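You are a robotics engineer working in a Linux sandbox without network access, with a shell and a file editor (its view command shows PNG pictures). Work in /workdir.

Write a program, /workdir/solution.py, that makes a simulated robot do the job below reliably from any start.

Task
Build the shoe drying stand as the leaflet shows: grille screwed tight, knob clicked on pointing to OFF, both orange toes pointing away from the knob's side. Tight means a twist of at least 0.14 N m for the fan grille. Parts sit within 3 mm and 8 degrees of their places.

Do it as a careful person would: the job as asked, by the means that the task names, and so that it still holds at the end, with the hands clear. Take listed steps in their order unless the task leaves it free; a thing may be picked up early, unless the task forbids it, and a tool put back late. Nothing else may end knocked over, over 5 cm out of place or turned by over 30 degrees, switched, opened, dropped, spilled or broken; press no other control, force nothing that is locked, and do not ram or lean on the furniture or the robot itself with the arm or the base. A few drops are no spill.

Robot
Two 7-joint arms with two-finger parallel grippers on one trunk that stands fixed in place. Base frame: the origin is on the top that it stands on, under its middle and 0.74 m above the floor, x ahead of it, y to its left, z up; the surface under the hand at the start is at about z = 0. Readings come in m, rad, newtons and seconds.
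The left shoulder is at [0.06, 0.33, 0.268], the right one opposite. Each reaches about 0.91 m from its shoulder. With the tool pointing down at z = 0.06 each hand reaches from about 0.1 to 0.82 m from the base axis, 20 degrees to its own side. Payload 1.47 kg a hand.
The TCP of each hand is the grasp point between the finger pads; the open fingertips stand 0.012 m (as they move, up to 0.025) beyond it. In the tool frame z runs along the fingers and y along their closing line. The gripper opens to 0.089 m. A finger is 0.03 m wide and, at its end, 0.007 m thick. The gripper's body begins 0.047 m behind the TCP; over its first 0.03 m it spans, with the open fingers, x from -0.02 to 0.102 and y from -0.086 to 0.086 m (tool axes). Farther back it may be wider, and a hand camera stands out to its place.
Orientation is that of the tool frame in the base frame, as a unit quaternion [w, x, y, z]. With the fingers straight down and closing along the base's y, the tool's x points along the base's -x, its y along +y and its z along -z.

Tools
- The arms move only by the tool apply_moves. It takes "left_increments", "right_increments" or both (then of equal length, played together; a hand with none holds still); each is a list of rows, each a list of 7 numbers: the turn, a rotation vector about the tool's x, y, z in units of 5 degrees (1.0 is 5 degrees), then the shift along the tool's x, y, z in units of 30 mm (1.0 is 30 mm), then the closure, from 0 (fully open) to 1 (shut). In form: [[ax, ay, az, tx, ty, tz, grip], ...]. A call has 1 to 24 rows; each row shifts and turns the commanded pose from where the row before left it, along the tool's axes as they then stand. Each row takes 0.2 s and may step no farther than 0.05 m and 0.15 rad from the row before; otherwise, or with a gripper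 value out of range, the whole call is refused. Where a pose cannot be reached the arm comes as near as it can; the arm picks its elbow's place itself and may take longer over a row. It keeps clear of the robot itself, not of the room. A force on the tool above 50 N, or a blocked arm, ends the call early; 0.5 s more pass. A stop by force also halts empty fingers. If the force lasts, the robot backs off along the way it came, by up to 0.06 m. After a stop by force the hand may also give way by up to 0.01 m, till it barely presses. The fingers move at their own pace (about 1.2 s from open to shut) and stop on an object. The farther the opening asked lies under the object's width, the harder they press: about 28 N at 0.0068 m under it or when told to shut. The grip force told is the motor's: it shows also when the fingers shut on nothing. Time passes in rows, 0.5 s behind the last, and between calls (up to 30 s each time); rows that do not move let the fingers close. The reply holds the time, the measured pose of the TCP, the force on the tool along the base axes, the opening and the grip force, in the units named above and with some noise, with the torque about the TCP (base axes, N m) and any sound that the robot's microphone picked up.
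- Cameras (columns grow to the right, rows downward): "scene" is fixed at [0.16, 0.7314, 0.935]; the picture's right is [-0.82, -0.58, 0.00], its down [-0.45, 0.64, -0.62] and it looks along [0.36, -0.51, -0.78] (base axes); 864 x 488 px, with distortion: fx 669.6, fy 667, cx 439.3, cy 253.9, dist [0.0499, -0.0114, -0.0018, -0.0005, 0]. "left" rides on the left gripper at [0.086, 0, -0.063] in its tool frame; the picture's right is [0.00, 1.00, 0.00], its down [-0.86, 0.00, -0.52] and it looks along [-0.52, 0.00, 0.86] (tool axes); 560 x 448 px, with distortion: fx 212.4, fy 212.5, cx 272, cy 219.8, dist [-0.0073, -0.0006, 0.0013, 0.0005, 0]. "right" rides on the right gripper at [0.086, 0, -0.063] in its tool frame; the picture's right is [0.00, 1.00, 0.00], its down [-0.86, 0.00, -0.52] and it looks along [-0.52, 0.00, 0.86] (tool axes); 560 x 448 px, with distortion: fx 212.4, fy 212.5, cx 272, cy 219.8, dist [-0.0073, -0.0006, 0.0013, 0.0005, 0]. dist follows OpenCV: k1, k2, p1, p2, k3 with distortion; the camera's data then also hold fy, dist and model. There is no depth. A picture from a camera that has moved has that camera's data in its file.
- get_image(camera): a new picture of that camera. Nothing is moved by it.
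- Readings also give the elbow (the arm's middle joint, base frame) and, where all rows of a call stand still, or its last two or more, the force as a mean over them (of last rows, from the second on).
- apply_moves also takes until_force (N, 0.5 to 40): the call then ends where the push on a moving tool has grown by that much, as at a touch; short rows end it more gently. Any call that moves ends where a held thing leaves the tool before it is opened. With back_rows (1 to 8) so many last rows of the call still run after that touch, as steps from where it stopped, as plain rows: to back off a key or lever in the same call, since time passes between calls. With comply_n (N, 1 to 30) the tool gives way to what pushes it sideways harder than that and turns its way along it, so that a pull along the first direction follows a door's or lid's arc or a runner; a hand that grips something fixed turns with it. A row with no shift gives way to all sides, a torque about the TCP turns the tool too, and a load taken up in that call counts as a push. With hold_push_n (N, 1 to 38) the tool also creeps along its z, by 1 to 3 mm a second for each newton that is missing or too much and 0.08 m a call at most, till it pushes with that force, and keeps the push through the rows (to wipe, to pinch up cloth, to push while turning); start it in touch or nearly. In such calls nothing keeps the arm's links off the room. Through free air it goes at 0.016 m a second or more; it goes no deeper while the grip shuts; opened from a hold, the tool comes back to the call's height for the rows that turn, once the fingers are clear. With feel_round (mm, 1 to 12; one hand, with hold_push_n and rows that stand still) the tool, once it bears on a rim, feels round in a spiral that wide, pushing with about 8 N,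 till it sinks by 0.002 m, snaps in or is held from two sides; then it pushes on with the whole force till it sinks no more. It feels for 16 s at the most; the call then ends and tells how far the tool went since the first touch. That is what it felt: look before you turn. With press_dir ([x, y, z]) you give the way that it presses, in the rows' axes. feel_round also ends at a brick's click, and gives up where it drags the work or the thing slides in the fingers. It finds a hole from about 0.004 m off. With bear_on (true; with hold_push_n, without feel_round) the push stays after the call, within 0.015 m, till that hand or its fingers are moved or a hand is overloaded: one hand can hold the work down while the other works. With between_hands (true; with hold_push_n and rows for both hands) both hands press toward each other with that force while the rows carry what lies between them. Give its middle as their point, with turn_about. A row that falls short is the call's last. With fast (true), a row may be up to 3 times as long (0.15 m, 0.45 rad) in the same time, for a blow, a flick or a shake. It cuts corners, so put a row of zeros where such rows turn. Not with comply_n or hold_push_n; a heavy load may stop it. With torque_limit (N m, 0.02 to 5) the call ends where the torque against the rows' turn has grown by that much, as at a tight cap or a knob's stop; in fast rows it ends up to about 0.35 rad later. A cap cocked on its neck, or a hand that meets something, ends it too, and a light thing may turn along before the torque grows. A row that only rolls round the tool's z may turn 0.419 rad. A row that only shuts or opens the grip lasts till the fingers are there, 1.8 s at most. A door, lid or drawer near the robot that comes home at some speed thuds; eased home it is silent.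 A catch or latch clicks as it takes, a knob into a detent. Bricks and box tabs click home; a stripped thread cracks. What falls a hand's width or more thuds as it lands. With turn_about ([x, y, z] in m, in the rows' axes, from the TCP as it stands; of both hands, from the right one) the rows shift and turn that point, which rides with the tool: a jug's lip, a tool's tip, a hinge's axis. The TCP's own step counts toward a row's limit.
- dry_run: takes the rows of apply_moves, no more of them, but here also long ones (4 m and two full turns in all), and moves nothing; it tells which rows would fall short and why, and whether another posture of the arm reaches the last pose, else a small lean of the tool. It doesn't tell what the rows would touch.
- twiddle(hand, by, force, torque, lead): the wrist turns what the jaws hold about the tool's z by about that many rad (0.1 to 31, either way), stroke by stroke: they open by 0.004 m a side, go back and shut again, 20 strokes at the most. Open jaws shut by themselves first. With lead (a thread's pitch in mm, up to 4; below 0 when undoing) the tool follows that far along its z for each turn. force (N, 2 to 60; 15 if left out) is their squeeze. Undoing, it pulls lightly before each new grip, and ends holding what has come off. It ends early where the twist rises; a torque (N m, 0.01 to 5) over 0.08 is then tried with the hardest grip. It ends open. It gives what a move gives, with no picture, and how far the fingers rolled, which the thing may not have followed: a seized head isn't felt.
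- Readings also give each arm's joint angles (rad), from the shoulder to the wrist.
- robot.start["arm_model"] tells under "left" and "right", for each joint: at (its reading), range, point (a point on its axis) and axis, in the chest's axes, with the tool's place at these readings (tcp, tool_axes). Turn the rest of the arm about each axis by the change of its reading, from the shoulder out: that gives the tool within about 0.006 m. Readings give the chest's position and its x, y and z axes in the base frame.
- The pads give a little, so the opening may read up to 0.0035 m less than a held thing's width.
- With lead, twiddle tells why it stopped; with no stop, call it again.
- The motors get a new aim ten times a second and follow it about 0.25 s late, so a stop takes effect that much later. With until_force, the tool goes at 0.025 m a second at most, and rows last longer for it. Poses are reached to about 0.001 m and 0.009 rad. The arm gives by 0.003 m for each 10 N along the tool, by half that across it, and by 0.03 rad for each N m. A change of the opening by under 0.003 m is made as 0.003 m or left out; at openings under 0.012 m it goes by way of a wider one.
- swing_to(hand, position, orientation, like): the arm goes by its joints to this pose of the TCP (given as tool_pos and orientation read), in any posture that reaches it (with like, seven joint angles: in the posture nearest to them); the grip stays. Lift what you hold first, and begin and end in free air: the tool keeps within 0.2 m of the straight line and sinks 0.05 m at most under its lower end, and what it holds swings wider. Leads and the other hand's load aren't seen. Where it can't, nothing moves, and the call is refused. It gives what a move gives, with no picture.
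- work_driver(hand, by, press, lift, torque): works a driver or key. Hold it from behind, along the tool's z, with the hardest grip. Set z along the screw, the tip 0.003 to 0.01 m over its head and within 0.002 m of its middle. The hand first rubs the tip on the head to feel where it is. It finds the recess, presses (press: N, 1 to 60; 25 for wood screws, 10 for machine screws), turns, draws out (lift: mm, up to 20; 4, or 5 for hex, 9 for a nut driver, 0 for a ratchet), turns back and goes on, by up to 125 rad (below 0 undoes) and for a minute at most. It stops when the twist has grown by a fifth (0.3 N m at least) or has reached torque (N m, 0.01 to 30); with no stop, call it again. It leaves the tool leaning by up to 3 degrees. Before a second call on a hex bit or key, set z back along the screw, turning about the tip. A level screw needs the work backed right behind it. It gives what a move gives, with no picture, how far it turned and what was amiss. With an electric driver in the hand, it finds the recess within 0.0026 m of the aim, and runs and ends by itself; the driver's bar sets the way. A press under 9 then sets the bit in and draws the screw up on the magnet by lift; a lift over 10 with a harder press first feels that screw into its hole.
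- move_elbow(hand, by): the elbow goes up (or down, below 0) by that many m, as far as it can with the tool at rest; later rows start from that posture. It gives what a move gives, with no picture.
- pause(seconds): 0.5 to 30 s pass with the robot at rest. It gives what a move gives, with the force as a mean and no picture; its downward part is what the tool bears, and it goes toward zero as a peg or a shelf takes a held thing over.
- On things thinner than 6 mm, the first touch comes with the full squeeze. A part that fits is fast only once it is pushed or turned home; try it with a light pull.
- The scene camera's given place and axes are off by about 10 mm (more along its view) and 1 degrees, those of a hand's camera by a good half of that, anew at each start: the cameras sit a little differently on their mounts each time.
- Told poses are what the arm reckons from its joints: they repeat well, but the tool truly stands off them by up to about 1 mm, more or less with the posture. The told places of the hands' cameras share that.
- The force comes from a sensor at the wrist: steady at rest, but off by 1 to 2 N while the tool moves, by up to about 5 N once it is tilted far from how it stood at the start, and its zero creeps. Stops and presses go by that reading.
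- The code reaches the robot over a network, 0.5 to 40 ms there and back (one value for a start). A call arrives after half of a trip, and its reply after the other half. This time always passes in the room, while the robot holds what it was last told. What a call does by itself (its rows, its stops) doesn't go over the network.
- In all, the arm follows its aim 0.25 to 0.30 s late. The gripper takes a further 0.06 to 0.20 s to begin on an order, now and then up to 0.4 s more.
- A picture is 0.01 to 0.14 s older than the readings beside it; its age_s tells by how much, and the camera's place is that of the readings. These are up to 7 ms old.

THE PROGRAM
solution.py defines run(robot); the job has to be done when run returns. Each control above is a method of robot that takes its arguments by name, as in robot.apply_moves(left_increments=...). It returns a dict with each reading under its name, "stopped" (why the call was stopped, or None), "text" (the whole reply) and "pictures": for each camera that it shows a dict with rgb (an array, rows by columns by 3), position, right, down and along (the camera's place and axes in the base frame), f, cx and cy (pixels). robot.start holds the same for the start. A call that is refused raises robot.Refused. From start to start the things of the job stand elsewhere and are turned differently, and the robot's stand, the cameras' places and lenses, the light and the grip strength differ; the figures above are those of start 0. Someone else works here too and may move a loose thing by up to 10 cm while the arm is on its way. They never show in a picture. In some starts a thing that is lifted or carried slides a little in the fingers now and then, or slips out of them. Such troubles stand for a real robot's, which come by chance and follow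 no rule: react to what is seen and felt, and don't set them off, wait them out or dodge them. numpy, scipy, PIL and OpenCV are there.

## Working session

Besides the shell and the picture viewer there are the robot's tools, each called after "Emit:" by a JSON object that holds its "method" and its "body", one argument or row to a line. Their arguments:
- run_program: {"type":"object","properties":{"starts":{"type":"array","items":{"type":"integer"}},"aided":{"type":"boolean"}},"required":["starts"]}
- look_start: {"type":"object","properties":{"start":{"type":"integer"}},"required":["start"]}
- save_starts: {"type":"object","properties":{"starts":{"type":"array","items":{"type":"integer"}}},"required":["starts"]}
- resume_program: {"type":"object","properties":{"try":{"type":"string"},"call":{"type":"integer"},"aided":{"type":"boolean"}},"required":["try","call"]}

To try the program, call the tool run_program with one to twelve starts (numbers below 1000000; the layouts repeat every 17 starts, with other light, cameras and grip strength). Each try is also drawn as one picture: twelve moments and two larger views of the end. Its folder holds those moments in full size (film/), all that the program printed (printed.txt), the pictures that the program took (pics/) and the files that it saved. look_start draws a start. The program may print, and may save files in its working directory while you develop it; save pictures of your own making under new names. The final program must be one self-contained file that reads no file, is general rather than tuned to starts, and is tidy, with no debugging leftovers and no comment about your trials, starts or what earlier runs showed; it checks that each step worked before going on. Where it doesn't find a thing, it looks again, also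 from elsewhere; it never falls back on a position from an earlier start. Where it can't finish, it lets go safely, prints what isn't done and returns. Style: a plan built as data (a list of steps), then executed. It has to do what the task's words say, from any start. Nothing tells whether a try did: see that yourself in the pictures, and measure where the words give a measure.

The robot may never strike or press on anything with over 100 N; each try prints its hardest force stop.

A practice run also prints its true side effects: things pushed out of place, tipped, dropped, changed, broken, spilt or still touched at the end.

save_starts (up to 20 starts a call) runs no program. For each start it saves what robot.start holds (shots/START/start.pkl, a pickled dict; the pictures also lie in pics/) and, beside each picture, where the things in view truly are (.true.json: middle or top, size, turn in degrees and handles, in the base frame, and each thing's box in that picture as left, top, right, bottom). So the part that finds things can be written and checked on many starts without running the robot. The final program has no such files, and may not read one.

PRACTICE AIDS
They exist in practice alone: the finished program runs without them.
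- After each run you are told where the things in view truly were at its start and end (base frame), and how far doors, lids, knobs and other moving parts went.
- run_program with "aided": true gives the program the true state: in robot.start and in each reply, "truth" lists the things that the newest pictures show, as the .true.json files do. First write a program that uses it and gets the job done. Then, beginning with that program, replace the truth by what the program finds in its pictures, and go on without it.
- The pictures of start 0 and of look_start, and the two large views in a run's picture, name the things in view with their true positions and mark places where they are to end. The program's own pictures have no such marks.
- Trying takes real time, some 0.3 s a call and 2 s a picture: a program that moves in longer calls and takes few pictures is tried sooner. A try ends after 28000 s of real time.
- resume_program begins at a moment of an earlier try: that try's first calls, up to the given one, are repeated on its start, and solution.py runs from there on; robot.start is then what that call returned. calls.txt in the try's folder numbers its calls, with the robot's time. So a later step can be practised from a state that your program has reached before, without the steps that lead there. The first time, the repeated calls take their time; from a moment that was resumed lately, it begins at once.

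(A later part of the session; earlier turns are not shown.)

```bash
cd /workdir && cat src/e_room.py src/e_rummage.py
```

```text
# ---------------------------------------------------------------- what stands where

CELL, CORNER, CELLS = 0.0025, np.array([-0.3, -1.0]), np.array([600, 800])
MARGINS = np.array([0.003, 0.006, 0.010, 0.015, 0.022])


def cell_of(points):
    cells = ((points[..., :2] - CORNER) / CELL).round().astype(int).clip(0, CELLS - 1)
    return cells[..., 0], cells[..., 1]


@functools.lru_cache(maxsize=200)
def heights_of(kind, pose):
    """The patch of the map that a thing covers, and its heights there, widened by each of the margins."""
    pose = np.reshape(pose, (4, 4))
    points = apply(pose, kind.shape.points)
    patch = tuple(map(slice, cell_of(points.min(0) - 0.03), cell_of(points.max(0) + 0.03)))
    i, j = np.mgrid[patch]
    eyes = np.c_[CORNER + np.c_[i.ravel(), j.ravel()] * CELL, np.ones(i.size)]
    depths = kind.shape.hits(apply(inverse(pose), eyes), -pose[2, :3]).min(0, initial=2)
    heights = (1 - depths).reshape(i.shape).astype(np.float32)
    distances = np.hypot(*np.ogrid[-10:11, -10:11]) * CELL
    return patch, np.dstack([cv2.dilate(heights, (distances < margin + CELL / 4).astype(np.uint8)) + float(margin)
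                             for margin in MARGINS])


class Relief:
    """A map of the heights that a hand has to stay above."""

    def __init__(self, things):
        self.heights = np.full((*CELLS, len(MARGINS)), 0.002, np.float32)
        for thing in things:
            patch, heights = heights_of(thing.kind, tuple(thing.pose.ravel()))
            np.maximum(self.heights[patch], heights, out=self.heights[patch])

    def margins_kept(self, arm, polar, cloud):
        """For each pose, how many of the margins the forearm and a cloud on the tool keep."""
        result = []
        for part in np.array_split(polar, len(polar) // 100 + 1):
            tools = arm.poses(part)
            points = np.hstack([cloud @ tools[:, :3, :3].swapaxes(1, 2) + tools[:, None, :3, 3], arm.forearm(part)])
            result.append((points[..., 2:] > self.heights[cell_of(points)]).all(1).sum(1))
        return np.concatenate(result)


class Scene:
    """The things on the table as they were last seen, and how far the work has come."""

    def __init__(self, arms):
        self.base, self.leaflet = Thing(BASE, shift(z=-1), lost=True), Thing(LEAFLET, shift(z=-1), lost=True)
        self.parts = [Thing(kind, shift(z=-1), lost=True) for kind, count in PARTS.items() for _ in range(count)]
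        self.robot = [Thing(COLUMN, np.eye(4))] + [Thing(COLUMN, shift(*arm.shoulder[:2])) for arm in arms]
        self.seated, self.fastened = {}, set()
        self.table = None

    @property
    def things(self):
        return [self.base, self.leaflet, *self.parts]

    @property
    def lost(self):
        return [thing for thing in self.things if thing.lost]

    @property
    def loose(self):
        return [part for part in self.parts if not part.lost and part not in self.seated.values()]

    def known(self, *but):
        return [thing for thing in self.things if not thing.lost and thing not in but]

    def obstacles(self, *but):
        fixed = [self.base, self.leaflet, Thing(WALL, self.leaflet.pose), *self.robot]
        return [thing for thing in fixed + [part for part in self.parts if not part.lost] if thing not in but]

    def assembly(self):
        """The base and what is seated on it, each just where it belongs."""
        return [Thing(BASE, self.base.pose)] + [
            Thing(seat.kind, seat.pose(self.base) @ shift(z=0 if seat in self.fastened else seat.proud * MM))
            for seat in self.seated]

    def move(self, thing, pose):
        """Note a new pose; what is seated goes along with the base."""
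        if thing is self.base:
            for part in self.seated.values():
                part.pose = pose @ inverse(thing.pose) @ part.pose
        thing.pose, thing.lost = pose, False

    def unseat(self, seat):
        """Note that a part, and all that is stacked on it, has to be mounted anew."""
        del self.seated[seat]
        self.fastened.discard(seat)
        for other in [other for other in self.seated if other.on is seat]:
            self.unseat(other)

    def map_table(self, views):
        """Note where there is table: between the things, and wherever its colour shows."""
        seen = Volume(views, self.known(), (CORNER, CORNER + CELLS * CELL), 4 * CELL).layer(0, "table")
        self.table = (cv2.resize(seen.astype(np.float32), CELLS[::-1]) > 0.8).astype(np.uint8)
        feet = np.vstack([apply(thing.pose, thing.kind.shape.points) for thing in self.known(self.leaflet)])
        among = cv2.fillConvexPoly(np.zeros_like(self.table), cv2.convexHull(np.column_stack(cell_of(feet)[::-1])), 1)
        beyond = cv2.distanceTransform(1 - among, cv2.DIST_L2, 5) * CELL
        self.table = (ndimage.binary_fill_holes(self.table | (beyond < 0.02)) & (beyond < 0.25)).astype(np.uint8)


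# ---------------------------------------------------------------- finding a part that has fallen

def disc(radius):
    return cv2.getStructuringElement(cv2.MORPH_ELLIPSE, (2 * radius + 1,) * 2)


def come_to_rest(thing):
    """The thing put just into one of its rests on the table or the deck, if it is that near to one; else None."""
    for rest, level in itertools.product(thing.kind.rests, (0, DECK * MM)):
        poses = [shift(z=level) @ rest @ turn("z", angle) for angle in range(0, 360, thing.kind.period or 3)]
        pose = max(poses, key=lambda pose: pose[2, :3] @ thing.pose[2, :3])
        pose = turn("z", heading(thing.pose @ inverse(pose))) @ pose
        offset = thing.middle - apply(pose, thing.kind.shape.middle)
        if pose[2, :3] @ thing.pose[2, :3] > 0.98 and abs(offset[2]) < 0.01:
            return Thing(thing.kind, shift(*offset[:2]) @ pose)
    return None


class Rummage(Volume):
    """The search for a part that may lie anyhow, on the table, on the base or against something."""

    def __init__(self, kind, views, scene):
        self.kind, self.known, self.table = kind, scene.known(), scene.table
        super().__init__(views, self.known, WORK_AREA, 0.004)
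        self.ground = Relief(self.known).heights[..., 0]
        colour = "pale" if kind.colour in ("grey", "white") else kind.colour
        self.decks = {view: self.paint_deck(view, scene.base.pose, scene.known(scene.base), colour) for view in views}
        self.colour = np.dstack([self.layer(height, colour) for height in np.arange(0, 0.2, self.cell)])

    @staticmethod
    def paint_deck(view, base_pose, others, colour):
        """The glossy deck is as pale as some parts, so on it these are told by their edges."""
        deck = 1 - view.uncovered([Thing(BARE_DECK, base_pose)])
        bare = view.uncovered([Thing(FITTINGS, base_pose), *others])
        slopes = cv2.morphologyEx(cv2.GaussianBlur(view.channels[..., 0], (0, 0), 1), cv2.MORPH_GRADIENT, disc(1))
        edgy = cv2.erode(cv2.dilate((slopes > 14) & cv2.erode(deck & bare, disc(4)), disc(24)), disc(18))
        shown = edgy if colour == "pale" else view.colours[colour] & view.uncovered(others)
        return deck * view.uncovered([other for other in others if other.top > 0.1]) * (1 + shown)

    def paint(self, view, mask, height, colour):
        return np.maximum(super().paint(view, mask, height, colour), self.decks[view] * (height > DECK * MM))

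    def patches(self):
        """The places near the cameras where most of the part's colour is left over."""
        places = np.moveaxis(np.indices(self.counts), 0, -1) * self.cell + self.corner
        above = np.arange(self.colour.shape[2]) * self.cell - self.ground[cell_of(places)][..., None]
        scores = (ndimage.gaussian_filter(self.colour, 2.5) * (abs(above - 0.01) < 0.035)).max(2)
        near = sum(np.linalg.norm(places - view.pose[:2, 3], axis=2) < 0.3 for view in self.views) > 1
        scores *= near * self.table[cell_of(places)]
        return [np.r_[places[at], 0] for at in summits(scores, 4, 12) if scores[at] > 0.3]

    def lay(self, rotation, place):
        """The part turned so and laid near a place on whatever is there, and how well the colours fit it.
        A place above the table is taken as it is."""
        shape = self.kind.shape
        if place[2] > 0:
            return Thing(self.kind, frame(rotation, place) @ shift(*-shape.middle)), 1.0
        outer = (shape.cloud[::4] - shape.middle) @ rotation.T
        outer -= 0.004 * unit(outer)
        places = place + block(range(-11, 12), range(-11, 12), [0]) * self.cell
        places[:, 2] = (self.ground[cell_of(places[:, None] + outer)] - outer[:, 2]).max(1)
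        inner = places[:, None] + (shape.inner - shape.middle) @ rotation.T - [*self.corner, 0]
        scores = ndimage.map_coordinates(self.colour, inner.T / self.cell, order=0).mean(0)
        return Thing(self.kind, frame(rotation, places[scores.argmax()]) @ shift(*-shape.middle)), scores.max()

    def merit(self, thing, views):
        """How clearly more of its edges are borne out than would be by chance; less if it is sunk or afloat."""
        share, count = support(thing, views, self.known)
        points = apply(thing.pose, self.kind.shape.inner)
        depths = np.min([other.kind.shape.distance(apply(inverse(other.pose), points)) for other in self.known], axis=0)
        depths = np.minimum(depths, points[:, 2])
        return (share - 0.3 - (depths < 0).mean() / 2 - 10 * max(depths.min() - 0.012, 0)) * np.sqrt(count)

    def explain(self, place):
        """The poses that might account for a patch, each with its merit."""
        kind = self.kind
        tilts = kind.rests + [turn("x", tilt) @ turn("z", angle) for tilt in range(15, 180, 15)
                              for angle in np.arange(0, kind.period or 1, 18 / np.sin(np.radians(tilt)))]
        laid = [self.lay((turn("z", yaw) @ tilt)[:3, :3], place) for tilt in tilts for yaw in range(0, 360, 15)]
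        likeliest, best = max(laid, key=lambda entry: entry[1])
        views = best_views(likeliest, self.views, self.known, 4)
        if len(views) < 2:
            return
        blurs = [max(1, round(0.003 / view.pixel_size(likeliest.middle))) for view in views]
        offsets = block(range(-3, 4), range(-3, 4), (-1, 0, 1)) * 0.003
        near = [other for other in self.known if np.linalg.norm(other.middle - place) < other.kind.shape.radius + 0.12]
        scores = np.reshape([slide(trial, views, blurs, near, offsets) if score > 0.65 * best else 0
                             for trial, score in laid], (len(tilts), -1))
        scores *= scores == ndimage.maximum_filter1d(scores + 0, 5, mode="wrap")
        for row in range(len(kind.rests)):
            scores[row, np.argsort(scores[row])[-2:]] *= 10
        for index in np.argsort(-scores.ravel())[:min(2 * len(kind.rests) + 10, np.count_nonzero(scores))]:
            trial = laid[index][0]
            rough = come_to_rest(trial)
            fit([trial], views, near, (8, 6, 5, 4, 3, 2.5), doubt=ANYHOW, pivot=shift(*trial.middle))
            yield 0.8 * self.merit(trial, views), trial
            for resting in filter(None, [rough, come_to_rest(trial)]):
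                fit([resting], views, near, (6, 4, 3, 2.5))
                yield self.merit(resting, views), resting

    def find(self, part):
        """The pose that a part most likely has now, or None if it is not to be seen."""
        unmoved = Thing(part.kind, part.pose)
        views = best_views(unmoved, self.views, self.known, 4)
        fit([unmoved], views, self.known, (6, 4, 3, 2.5))
        findings = [(2.2, None), (self.merit(unmoved, views), unmoved)]
        for number, place in enumerate(self.patches() + [part.middle] * bool(part.middle[2] > DECK * MM)):
            if number == 0 or max(merit for merit, _ in findings) < 5:
                findings += self.explain(place)
        found = max(findings, key=lambda finding: finding[0])[1]
        return found and found.pose
```

```bash
cd /workdir && cat src/f_plan.py src/g_watch.py
```

```text
# ---------------------------------------------------------------- planning moves

HOVER = 0.025           # the gap left before the last, guarded way down
CRUISE = 0.118          # nothing is carried across the table lower than this
DROP = 0.005            # how far above the table a thing may be let go
MOST_LEAN = 66          # degrees, of the tool from straight down
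CROWDING = np.array([np.inf, 3, 1.2, 0.5, 0.15, 0])     # the cost of keeping only so many margins
DOWN = np.array([0, 0, -1.0])


@dataclass(eq=False)
class Hold:
    """A way to take a thing."""
    arm: Arm
    thing: Thing
    width: float            # of the thing between the pads
    opening: float          # of the fingers on their way down
    tool: np.ndarray        # the tool's pose
    grip: np.ndarray        # the thing's pose in the tool's frame once the fingers have shut
    cost: float

    @property
    def hover(self):
        lowest = apply(self.tool, self.arm.cloud(self.opening))[:, 2].min()
        return self.arm.within_reach(self.arm.polar(self.tool), self.thing.top - lowest + HOVER)

    @property
    def cloud(self):
        return np.vstack([self.arm.cloud(self.width), apply(self.grip, self.thing.kind.shape.cloud)])


@dataclass(eq=False)
class Move:
    """A thing is taken by a hold and brought to a goal, which may be a seat."""
    hold: Hold
    goal: np.ndarray
    cost: float
    seat: Seat = None
    angle: float = 0        # by which the thing is turned in the seat

    @property
    def tool(self):
        return self.goal @ inverse(self.hold.grip)

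    @property
    def hover(self):
        arm = self.hold.arm
        return arm.within_reach(arm.polar(self.tool), HOVER + (self.seat.entry * MM if self.seat else 0.01))


def spare_reach(arm, polar, rise):
    """How far within the arm's reach these poses stay while they rise by so much."""
    ranges = [arm.radius_range(polar + np.eye(6)[HEIGHT] * height) for height in (0, rise)]
    return np.min([[polar[..., RADIUS] - least, most - polar[..., RADIUS]] for least, most in ranges], axis=(0, 1))


def strain(arm, polar, rise):
    """How awkward these poses are for the arm; infinite for those that it can't take."""
    spare, roll, lean = spare_reach(arm, polar, rise), abs(polar[:, ROLL]), np.hypot(polar[:, 3], polar[:, 4])
    azimuth = np.radians(arm.side * polar[:, AZIMUTH])
    from_other_arm = np.hypot(polar[:, RADIUS] * np.cos(azimuth),
                              polar[:, RADIUS] * np.sin(azimuth) + 2 * abs(arm.shoulder[1]))
    cost = (0.7 * np.exp(-abs(spare) / 0.02) + (roll / 165) ** 4 + (lean / 50) ** 2 + (polar[:, 3] / 50) ** 2
            + 8 * np.maximum(0.36 - from_other_arm, 0))
    return np.where((spare > 0) & (roll + lean / 3 < 160) & (abs(polar[:, AZIMUTH]) < 110), cost, np.inf)


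def upright_at(arm, places):
    """Polar poses with the tool straight down at these places."""
    x, y, z = np.moveaxis(places - arm.shoulder * [1, 1, 0], -1, 0)
    return np.stack([np.hypot(x, y), np.degrees(np.arctan2(y, x)), z, 0 * z, 0 * z, 0 * z], -1)


def route(arm, start, goal, cloud, relief):
    """Legs that lead up, across and down to a polar pose, clear of everything; None if there are none."""
    ends = np.array([start, goal])
    at_ends = relief.margins_kept(arm, ends, cloud).clip(max=2)
    level = np.array([1, 0.007, 0, 0.002, 0.002, 0.002])       # metres of sideways travel for each polar unit
    lowest = np.array([apply(pose, cloud)[:, 2].min() for pose in arm.poses(ends)])
    least = (ends[:, HEIGHT] + np.maximum(CRUISE - lowest, 0)).max()
    for height, inward in itertools.product(np.arange(least, max(least, 0.42) + 0.01, 0.03), (1, 0.8, 0.6)):
        up, over = arm.within_reach(ends, height - ends[:, HEIGHT])
        drawn_in = arm.within_reach([up, over] * np.where(np.arange(6) == RADIUS, inward, 1))
        legs = [arm.leg(a, b) for a, b in itertools.pairwise([start, up, *drawn_in, over, goal])
                if abs(a - b) @ level + abs(a - b)[HEIGHT] > 0.002] or [goal[None]]
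        way = np.vstack(legs)
        needs = (at_ends + abs(way[:, None] - ends) @ level // 0.03).min(1).clip(max=4)
        if (relief.margins_kept(arm, way, cloud) >= needs).all():
            return legs
    return None


def closing_lines(thing, axes):
    """The directions, not far from level, along which a pinch can be taken."""
    if axes != "round":
        lines = [thing.pose[:3, "xyz".index(axis)] for axis in axes]
    elif abs(thing.pose[2, 2]) > 0.98:
        lines = circle(1, 0, steps=24)[:12]
    else:
        lines = [unit(np.cross(thing.pose[:3, 2], DOWN))]
    return [sign * line for line in lines if abs(line[2]) < 0.72 for sign in (1, -1)]


def closing_along(line):
    """The tool's turn in which it closes along a line and points as far down as it can."""
    side = unit(np.cross(line, DOWN))
    return frame(np.c_[side, line, np.cross(side, line)])


def fit_for(holds, rest):
    """Those of the holds that can put their thing into a rest, each with the thing's pose there; the best first."""
    result = []
    for hold in holds:
        kind = hold.thing.kind
        pose = min((rest @ turn("z", angle) for angle in range(0, 360, kind.period or 15)),
                   key=lambda pose: (pose @ inverse(hold.grip))[2, 2])
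        tool = pose @ inverse(hold.grip)
        lean = np.degrees(np.arccos(np.clip(-tool[2, 2], -1, 1)))
        if lean < MOST_LEAN and apply(tool, hold.arm.cloud(hold.opening))[:, 2].min() > 0.002 - DROP:
            result.append((hold.cost + (lean / 50) ** 2, hold, shift(*-apply(pose, kind.shape.middle)[:2]) @ pose))
    return [(hold, pose) for _, hold, pose in sorted(result, key=lambda entry: entry[0])]


class Planner:
    """Chooses arms, holds and places."""

    def __init__(self, arms, scene):
        self.arms, self.scene = arms, scene
        self.shunned = {arm: [] for arm in arms}

    @contextlib.contextmanager
    def trying(self, arm, tool):
        """Note a pose if it leads to trouble, so that others are preferred from then on."""
        try:
            yield
        except Trouble:
            self.shunned[arm].append(arm.polar(tool))
            raise

    def rate(self, arm, tools, opening, relief, rise, raised=0.0):
        polar = arm.polar(np.reshape(tools, (-1, 4, 4)))
        cost = strain(arm, polar, rise)
        for failed in self.shunned[arm]:
            nearness = np.exp(-((polar - failed) / [0.05, 6, 0.03, 25, 25, 50]) ** 2)
            cost += 0.5 * nearness[:, :3].prod(1) + 2 * nearness.prod(1)
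        fine = np.isfinite(cost)
        if fine.any():
            cost[fine] += CROWDING[relief.margins_kept(arm, arm.within_reach(polar[fine], raised), arm.cloud(opening))]
        return cost

    def holds(self, thing, relief, plain):
        """The ways to take a thing, the best first. Plain ones come from straight above and serve for mounting.
        Others may lean, or meet the thing askew; it then turns as the fingers shut."""
        own, result = Relief([thing]), []
        stances = [(0, 0)] if plain else [(lean, share * (0.007 + 0.008 * min(abs(lean) / 40, 1)))
                                          for lean in range(-60, 61, 10) for share in (0, 0.5, 1)]
        for rank, (axes, point, width) in enumerate(thing.kind.pinches[:1 if plain else None]):
            pad = shift(*apply(thing.pose, np.array(point) * MM))
            lifts = np.array([shift(z=up) @ pad for _, up in stances])
            leans = np.array([turn("y", lean) @ shift(z=(10 - fingertip(width)) * MM) for lean, _ in stances])
            twists = [0] if plain or axes == "round" or not thing.upright else [0, 15, -15, 30, -30]
            for line, twist, arm in itertools.product(closing_lines(thing, axes), twists, self.arms):
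                askew = abs(twist) + np.degrees(np.arcsin(abs(line[2])))
                opening = min((width + 14 + 0.7 * askew) * MM, FULL_OPENING)
                squares = lifts @ closing_along(line) @ leans
                tools = lifts @ turn("z", twist) @ closing_along(unit(line * [1, 1, 0])) @ leans
                costs = self.rate(arm, tools, opening, relief, 0.02) + rank + askew / 10
                clear = own.margins_kept(arm, arm.polar(tools), arm.cloud(opening)) > 0
                result += [Hold(arm, thing, width * MM, opening, tools[i], inverse(squares[i]) @ thing.pose,
                                costs[i] + 60 * stances[i][1]) for i in np.flatnonzero(clear & np.isfinite(costs))]
        return sorted(result, key=lambda hold: hold.cost)

    def pressing(self, part):
        """The best way to bring the shut fingertips just over the top of a part."""
        relief = Relief(self.scene.obstacles(part))
        tools = shift(*part.pose[:2, 3], part.top + (fingertip(0) + 8) * MM) @ [
            turn("z", heading(part.pose) + angle) @ FLIP for angle in range(0, 360, 30)]
        holds = [Hold(arm, part, 0, 0, tool, inverse(tool) @ part.pose, cost) for arm in self.arms
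                 for tool, cost in zip(tools, self.rate(arm, tools, 0, relief, 0.02)) if cost < np.inf]
        if not holds:
            raise Trouble(f"there is no way to press on the {part.kind.name}")
        return min(holds, key=lambda hold: hold.cost)

    def can_be_done(self, move, relief):
        """Whether there are ways to the thing and from there to its goal."""
        hold, arm = move.hold, move.hold.arm
        start = arm.polar(hold.tool)
        lifted = arm.within_reach(start, 0.02)
        return (relief.margins_kept(arm, arm.leg(start, hold.hover, 0.01), arm.cloud(hold.opening)).min() > 0
                and route(arm, lifted, move.hover, hold.cloud, relief) is not None)

    def mounting(self, part, seats, obstacles):
        """The best move that brings a part straight to one of these seats, or None."""
        relief, moves = Relief(obstacles), []
        holds = self.holds(part, relief, plain=True) if part.upright else []
        for seat, arm in itertools.product(seats, self.arms):
            trials = [Move(hold, seat.pose(self.scene.base) @ turn("z", angle), hold.cost, seat, angle)
                      for hold in holds if hold.arm is arm for angle in range(0, 360, part.kind.period or 45)]
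            if trials:
                costs = self.rate(arm, [trial.tool for trial in trials], trials[0].hold.width + 0.006, relief,
                                  seat.entry * MM + 0.01, raised=0.012)
                moves += [replace(trial, cost=trial.cost + cost) for trial, cost in zip(trials, costs) if cost < np.inf]
        moves.sort(key=lambda move: move.cost)
        return next((move for move in moves[:6] if self.can_be_done(move, relief)), None)

    def spots(self, part, obstacles):
        """Free places on the table and their costs: roomy ones that both arms reach are best."""
        free = self.scene.table & (Relief(obstacles).heights[..., 0] < 0.003)
        places = block(np.arange(0.15, 0.8, 0.025), np.arange(-0.6, 0.6, 0.025), [0])
        room = cv2.distanceTransform(free, cv2.DIST_L2, 5)[cell_of(places)] * CELL
        costs = (25 * np.maximum(0.1 - room, 0) + 20 * np.maximum(0.12 - beside(self.scene.base.pose, places), 0)
                 + np.linalg.norm(places - part.middle, axis=1))
        for arm in self.arms:
            costs += 2 * np.minimum(strain(arm, upright_at(arm, places + [0, 0, 0.06]), 0.1), 0.7)
        return places[room > 0.05], costs[room > 0.05]

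    def puttings(self, hold, rest, spots, relief):
        """Moves that set a thing down on one of the free places, the best first."""
        places, place_costs = spots
        turns = [turn("z", angle) @ rest for angle in range(0, 360, 30)]
        goals = (np.reshape([shift(*place) for place in places], (-1, 1, 4, 4)) @ turns).reshape(-1, 4, 4)
        costs = np.repeat(place_costs, len(turns))
        tools = goals @ inverse(hold.grip)
        polar = hold.arm.polar(tools)
        if rest[2, 2] < 0.98:       # to be righted later, a thing had best lie in line with the arm
            costs += 2 * np.sin(np.radians(polar[:, ROLL])) ** 2 + 10 * abs(polar[:, RADIUS] - 0.48)
        best = np.argsort(costs + strain(hold.arm, polar, 0.04))[:80]
        costs = costs[best] + self.rate(hold.arm, tools[best], hold.opening, relief, 0.04, raised=DROP) + hold.cost
        return [Move(hold, goals[best[i]], costs[i]) for i in np.argsort(costs) if costs[i] < np.inf]

    def restaging(self, part, keep_clear=()):
        """The best move that stands a part where it is easy to mount from; failing that,
        one that lays it where it can be righted; failing that, None."""
        obstacles, (upright, *lying) = self.scene.obstacles(part), part.kind.rests
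        relief, spots = Relief(obstacles), self.spots(part, [*obstacles, *keep_clear])
        holds = self.holds(part, relief, plain=False)

        def moves_to(rest):
            options = fit_for(holds, rest)[:36]
            for first in range(0, len(options), 9):
                moves = [move for hold, pose in options[first:first + 9]
                         for move in self.puttings(hold, pose, spots, relief)[:4]]
                moves.sort(key=lambda move: move.cost)
                yield from (move for move in moves[:24] if self.can_be_done(move, relief))

        halfway = (move for rest in lying if not part.upright for move in itertools.islice(moves_to(rest), 8)
                   if fit_for(self.holds(Thing(part.kind, move.goal), relief, plain=False), upright))
        return next(itertools.chain(moves_to(upright), halfway), None)

    def seats_in_reach(self, offsets):
        """For each shift of the base, by how much the worst seat is within the reach of an arm."""
        spares = []
        for seat in SEATS:
            _, (*_, height), width = seat.kind.pinches[0]
            places = apply(seat.pose(self.scene.base), [0, 0, (height + fingertip(width) - 10) * MM]) + offsets
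            spares.append(np.max([spare_reach(arm, upright_at(arm, places), seat.entry * MM + HOVER)
                                  for arm in self.arms], axis=0))
        return np.min(spares, axis=0)

    def lane(self):
        """The shift that brings all seats within reach past the fewest parts, and those parts."""
        scene = self.scene
        offsets = block(np.arange(-0.36, 0.2, 0.01), np.arange(-0.3, 0.3, 0.01), [0])
        offsets = offsets[self.seats_in_reach(offsets) > 0.02]
        corners = apply(scene.base.pose, block((-0.17, 0.17), (-0.09, 0.09), [0]))
        foot = apply(scene.leaflet.pose, block(np.linspace(-0.21, 0.21, 15), (0, 0.07, 0.14), [0]))

        def passed_at(points):
            return np.min([beside(scene.base.pose, points - offsets[:, None] * share)
                           for share in np.linspace(0.2, 1, 9)], axis=0).min(1)

        in_lane = np.array([passed_at(apply(part.pose, part.kind.shape.points[::4])) < 0.02 for part in scene.loose])
        fine = scene.table[cell_of(corners + offsets[:, None])].all(1) & (passed_at(foot) > 0.02)
        costs = np.linalg.norm(offsets, axis=1) + 0.03 * in_lane.sum(0) - passed_at(foot).clip(max=0.08)
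        if not fine.any():
            raise Trouble("there is no place for the base within reach")
        best = np.where(fine, costs, np.inf).argmin()
        return offsets[best], [part for part, flags in zip(scene.loose, in_lane) if flags[best]]

    def dragging(self, offset):
        """The best move that draws the base by so much, or None."""
        base = self.scene.base
        relief, moves = Relief(self.scene.obstacles(base)), []
        for hold in self.holds(base, relief, plain=False)[:40]:
            tools = [shift(*offset * share) @ hold.tool for share in (0.3, 0.6, 1)]
            cost = hold.cost + self.rate(hold.arm, tools, hold.opening, relief, 0.04).max()
            moves += [Move(hold, shift(*offset) @ base.pose, cost)] if cost < np.inf else []
        return min(moves, key=lambda move: move.cost, default=None)


def beside(base_pose, points):
    """How far these points lie beside the base."""
    return np.linalg.norm(np.maximum(abs(apply(inverse(base_pose), points)[..., :2]) - (0.16, 0.08), 0), axis=-1)


# ---------------------------------------------------------------- keeping track of things

IN_SEAT = np.array([0.001, 0.001, 0.01, 0, 0, 0.4])
SURVEY = [(0.40, -25, 0.34, -150), (0.40, -15, 0.34, -90), (0.38, -15, 0.34, -10), (0.40, -35, 0.34, 60),
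          (0.44, -35, 0.34, 145), (0.56, -35, 0.33, 100), (0.56, -30, 0.33, -140)]     # for the left arm
PARKED, AHEAD = (0.3, 65, 0.36), (0.46, -10, 0.38)


class Watcher:
    """Moves the arms about, takes pictures and keeps the scene up to date."""

    def __init__(self, robot):
        readings = dict(robot.start)
        self.arms = [Arm(robot, hand, readings) for hand in HANDS]
        self.cameras = {arm: Camera() for arm in self.arms}
        self.scene = Scene(self.arms)
        self.troubles = Trouble, robot.Refused
        self.hold = None        # how a thing is held just now
        self.suspect = None     # a place that has to be looked at before the work goes on
        self.vouched = set()    # things that one picture missed, but that were then found unmoved

    def way(self, arm, start, goal, hold):
        cloud = hold.cloud if hold else arm.cloud(arm.opening)
        legs = route(arm, start, goal, cloud, Relief(self.scene.obstacles(hold and hold.thing)))
        if legs is None:
            raise Trouble(f"no free way for the {arm.hand} arm")
        return legs

    def steer(self, arm, goal):
        for leg in self.way(arm, arm.here, goal, self.hold if self.hold and self.hold.arm is arm else None):
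            arm.follow(leg)

    @staticmethod
    def station(arm, radius, azimuth, height):
        return np.array([radius, arm.side * azimuth, height, 0, 0, np.clip(arm.here[ROLL], -120, 120)])

    def unwind(self, arm):
        """The upper arm twists more and more as the arm works; undo that high above the table."""
        if abs(arm.joints[2]) > 1.3:
            with contextlib.suppress(*self.troubles):
                self.steer(arm, self.station(arm, *AHEAD))
            with contextlib.suppress(*self.troubles):
                if arm.here[HEIGHT] > 0.33:
                    arm.swing(self.station(arm, *AHEAD))

    def park(self, arm):
        if gap(arm.pose, arm.poses(self.station(arm, *PARKED)))[0] > 0.02:
            self.unwind(arm)
            self.steer(arm, self.station(arm, *PARKED))

    def make_room_for(self, arm):
        for other in self.arms:
            if other is not arm:
                self.park(other)
        self.unwind(arm)

    def look(self, arm):
        return View(arm.command("get_image", camera=arm.hand)["pictures"][arm.hand], arm, self.cameras[arm])

    def look_from(self, arm, stations):
        """A picture from each station, or from as near to it as the arm gets."""
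        self.make_room_for(arm)
        views = []
        for station in stations:
            with contextlib.suppress(Trouble):
                self.steer(arm, station)
            views.append(self.look(arm))
        return views

    def look_at(self, place, height=0.2):
        """Pictures of a place from all round."""
        arm = min(self.arms, key=lambda arm: upright_at(arm, place)[RADIUS])
        rolls = np.array([-135, -45, 45, 135]) * (1 if arm.here[ROLL] < 0 else -1)
        stations = upright_at(arm, place * [1, 1, 0] + [0, 0, height]) + np.outer(rolls, np.eye(6)[ROLL])
        stations[:, [RADIUS, AZIMUTH]] = stations[:, [RADIUS, AZIMUTH]].clip([0.28, -80], [1, 80])
        relief = Relief(self.scene.obstacles())
        for _ in range(7):
            cramped = relief.margins_kept(arm, stations, arm.cloud(arm.opening)) < len(MARGINS)
            stations = arm.within_reach(stations, 0.025 * cramped)
        return self.look_from(arm, stations)

    def survey(self):
        """Pictures of the whole table with both cameras."""
        views = []
        for arm in self.arms:
            new = self.look_from(arm, [np.array([radius, arm.side * azimuth, height, 0, 0, arm.side * roll])
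                                       for radius, azimuth, height, roll in SURVEY])
            self.cameras[arm].table_colour = np.median([view.rgb[:220:4, ::4] for view in new], axis=(0, 1, 2))
            views += new
        return views

    def review(self, things, views, leeway=0.0):
        """Fit the things anew where the pictures show them well, but ignore shifts within the leeway.
        Those that are not there count as lost."""
        scene = self.scene
        for thing in things:
            if thing is scene.base:
                body, others = scene.assembly(), scene.known(thing, *scene.seated.values())
            else:
                body, others = [Thing(thing.kind, thing.pose)], scene.known(thing)
            shown = best_views(body[0], views, others, 5)
            if shown:
                fit(body, shown, body + others, (8, 6, 4, 3, 2), pivot=shift(*thing.middle))
                shares, counts = np.transpose([support(piece, shown, body + others) for piece in body])
                if counts.sum() > 50 and shares @ counts / counts.sum() < (0.45 if thing.lost else 0.3):
                    thing.lost = thing.lost or thing not in self.vouched
                elif counts.sum() > 50 and gap(thing.pose, body[0].pose)[0] >= leeway:
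                    scene.move(thing, body[0].pose)

    def review_near(self, place, view, aim=None):
        """Make sure that all round a place still stands as it is known; the thing aimed at is located anew."""
        near = [part for part in self.scene.loose if np.linalg.norm((part.middle - place)[:2]) < 0.16
                and not (self.hold and self.hold.thing is part)]
        if beside(self.scene.base.pose, place) < 0.12:
            near.insert(0, self.scene.base)
        for thing in near:
            self.review([thing], [view], leeway=0 if thing is aim else 0.008)
        for thing in near:
            if thing.lost:
                self.suspect = thing.middle
                raise Trouble(f"the {thing.kind.name} is not where it was")

    def find_base(self, views, calibrate):
        seed = Volume(views, [], WORK_AREA, 0.008).likely_poses(BASE, 1)[0][1]
        trial = settle(Thing(BASE, seed), views, [])[0]
        fit([trial], views, [], (12, 10, 8, 6, 4), calibrate=calibrate)
        trial = settle(trial, views, [])[0]
        fit([trial], views, [], (6, 4, 3, 2.5), calibrate=calibrate)
        if support(trial, views, [])[0] > 0.35:
            self.scene.move(self.scene.base, trial.pose)

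    def find_standing(self, kinds, views):
        for kind in kinds:
            lost = [thing for thing in self.scene.lost if thing.kind is kind]
            for thing, found in zip(lost, search(kind, len(lost), views, self.scene.known()) if lost else []):
                self.scene.move(thing, found.pose)

    def find_seated(self, views):
        """Note the parts that have ended up in a seat after all."""
        scene = self.scene
        for seat, part in itertools.product(SEATS, scene.parts):
            free = seat not in scene.seated and part not in scene.seated.values() and seat.kind is part.kind
            near = part.upright and np.linalg.norm((part.pose - seat.pose(scene.base))[:2, 3]) < 0.01
            if free and near and (seat.on is None or seat.on in scene.seated):
                before = part.pose, part.lost
                if self.gauge(part, seat, views) < (seat.proud + 3) * MM:
                    scene.seated[seat] = part
                else:
                    part.pose, part.lost = before

    def get_bearings(self):
        """Find everything for the first time, and learn from it how the cameras sit on the hands."""
        scene, views = self.scene, self.survey()
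        self.find_base(views, calibrate=True)
        if scene.base.lost:
            raise Trouble("the base is not to be seen")
        for _ in range(2):
            self.find_standing([LEAFLET, *PARTS], views)
            fit(scene.known(scene.leaflet), views, scene.known(), (3, 2.5, 2), calibrate=True)
        scene.map_table(views)

    def update_base(self, views):
        self.review([self.scene.base], views)
        if self.scene.base.lost:
            self.find_base(views, calibrate=False)
        self.find_standing([LEAFLET], views)
        return not self.scene.base.lost

    def update(self, views):
        """Bring the scene up to date from close pictures."""
        scene, doubted = self.scene, {thing: thing.pose for thing in self.scene.lost}
        if self.update_base(views):
            self.review(scene.loose, views, leeway=0.003)
            self.find_seated(views)
            for part in scene.parts:
                pose = Rummage(part.kind, views, scene).find(part) if part.lost else None
                if pose is not None:
                    scene.move(part, pose)
                    self.find_seated(views)
        self.vouched |= {thing for thing, pose in doubted.items() if gap(pose, thing.pose)[0] < 0.004 and not thing.lost}

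    def likely_places(self):
        """Where to look for what is lost: where a survey shows something unaccounted for, then all over."""
        views = self.survey()
        if self.update_base(views):
            for part in self.scene.parts:
                places = Rummage(part.kind, views, self.scene).patches() if part.lost else []
                yield from (place for place in places if part.lost)
        yield from block((0.35, 0.65), (0.4, 0.13, -0.13, -0.4), [0])

    def take_stock(self):
        """Know where everything is, looking first where the last trouble arose."""
        scene = self.scene
        if scene.table is None:
            self.get_bearings()
        if self.suspect is not None:
            for part in scene.loose:
                part.lost = np.linalg.norm(part.middle - self.suspect) < 0.01
            self.update(self.look_at(self.suspect))
            self.suspect = None
        places = self.likely_places()
        while scene.lost:
            place = next(places, None)
            if place is None:
                raise Trouble(f"the {scene.lost[0].kind.name} is not to be seen")
            self.update(self.look_at(place))

    def gauge(self, part, seat, views):
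        """Find how a part sits in its seat; tell by how much it stands too high, or inf if it is not rightly in."""
        home, others = seat.pose(self.scene.base), self.scene.known(part)
        lowest = home @ turn("z", heading(inverse(home) @ part.pose))
        trials = [Thing(part.kind, shift(z=height * MM) @ lowest) for height in np.linspace(0, seat.entry, 4)]
        for trial in trials:
            fit([trial], views, others, (6, 5, 4, 3, 3, 2), doubt=IN_SEAT)
        shares = [support(trial, views, others)[0] for trial in trials]
        part.pose, part.lost = trials[np.argmax(shares)].pose, max(shares) < 0.3
        error = inverse(home) @ part.pose
        askew = part.kind.pinches[0][0] != "round" and abs(wrap(heading(error), part.kind.period)) > 7
        return np.inf if part.lost or askew or np.hypot(*error[:2, 3]) > 0.004 else error[2, 3]
```

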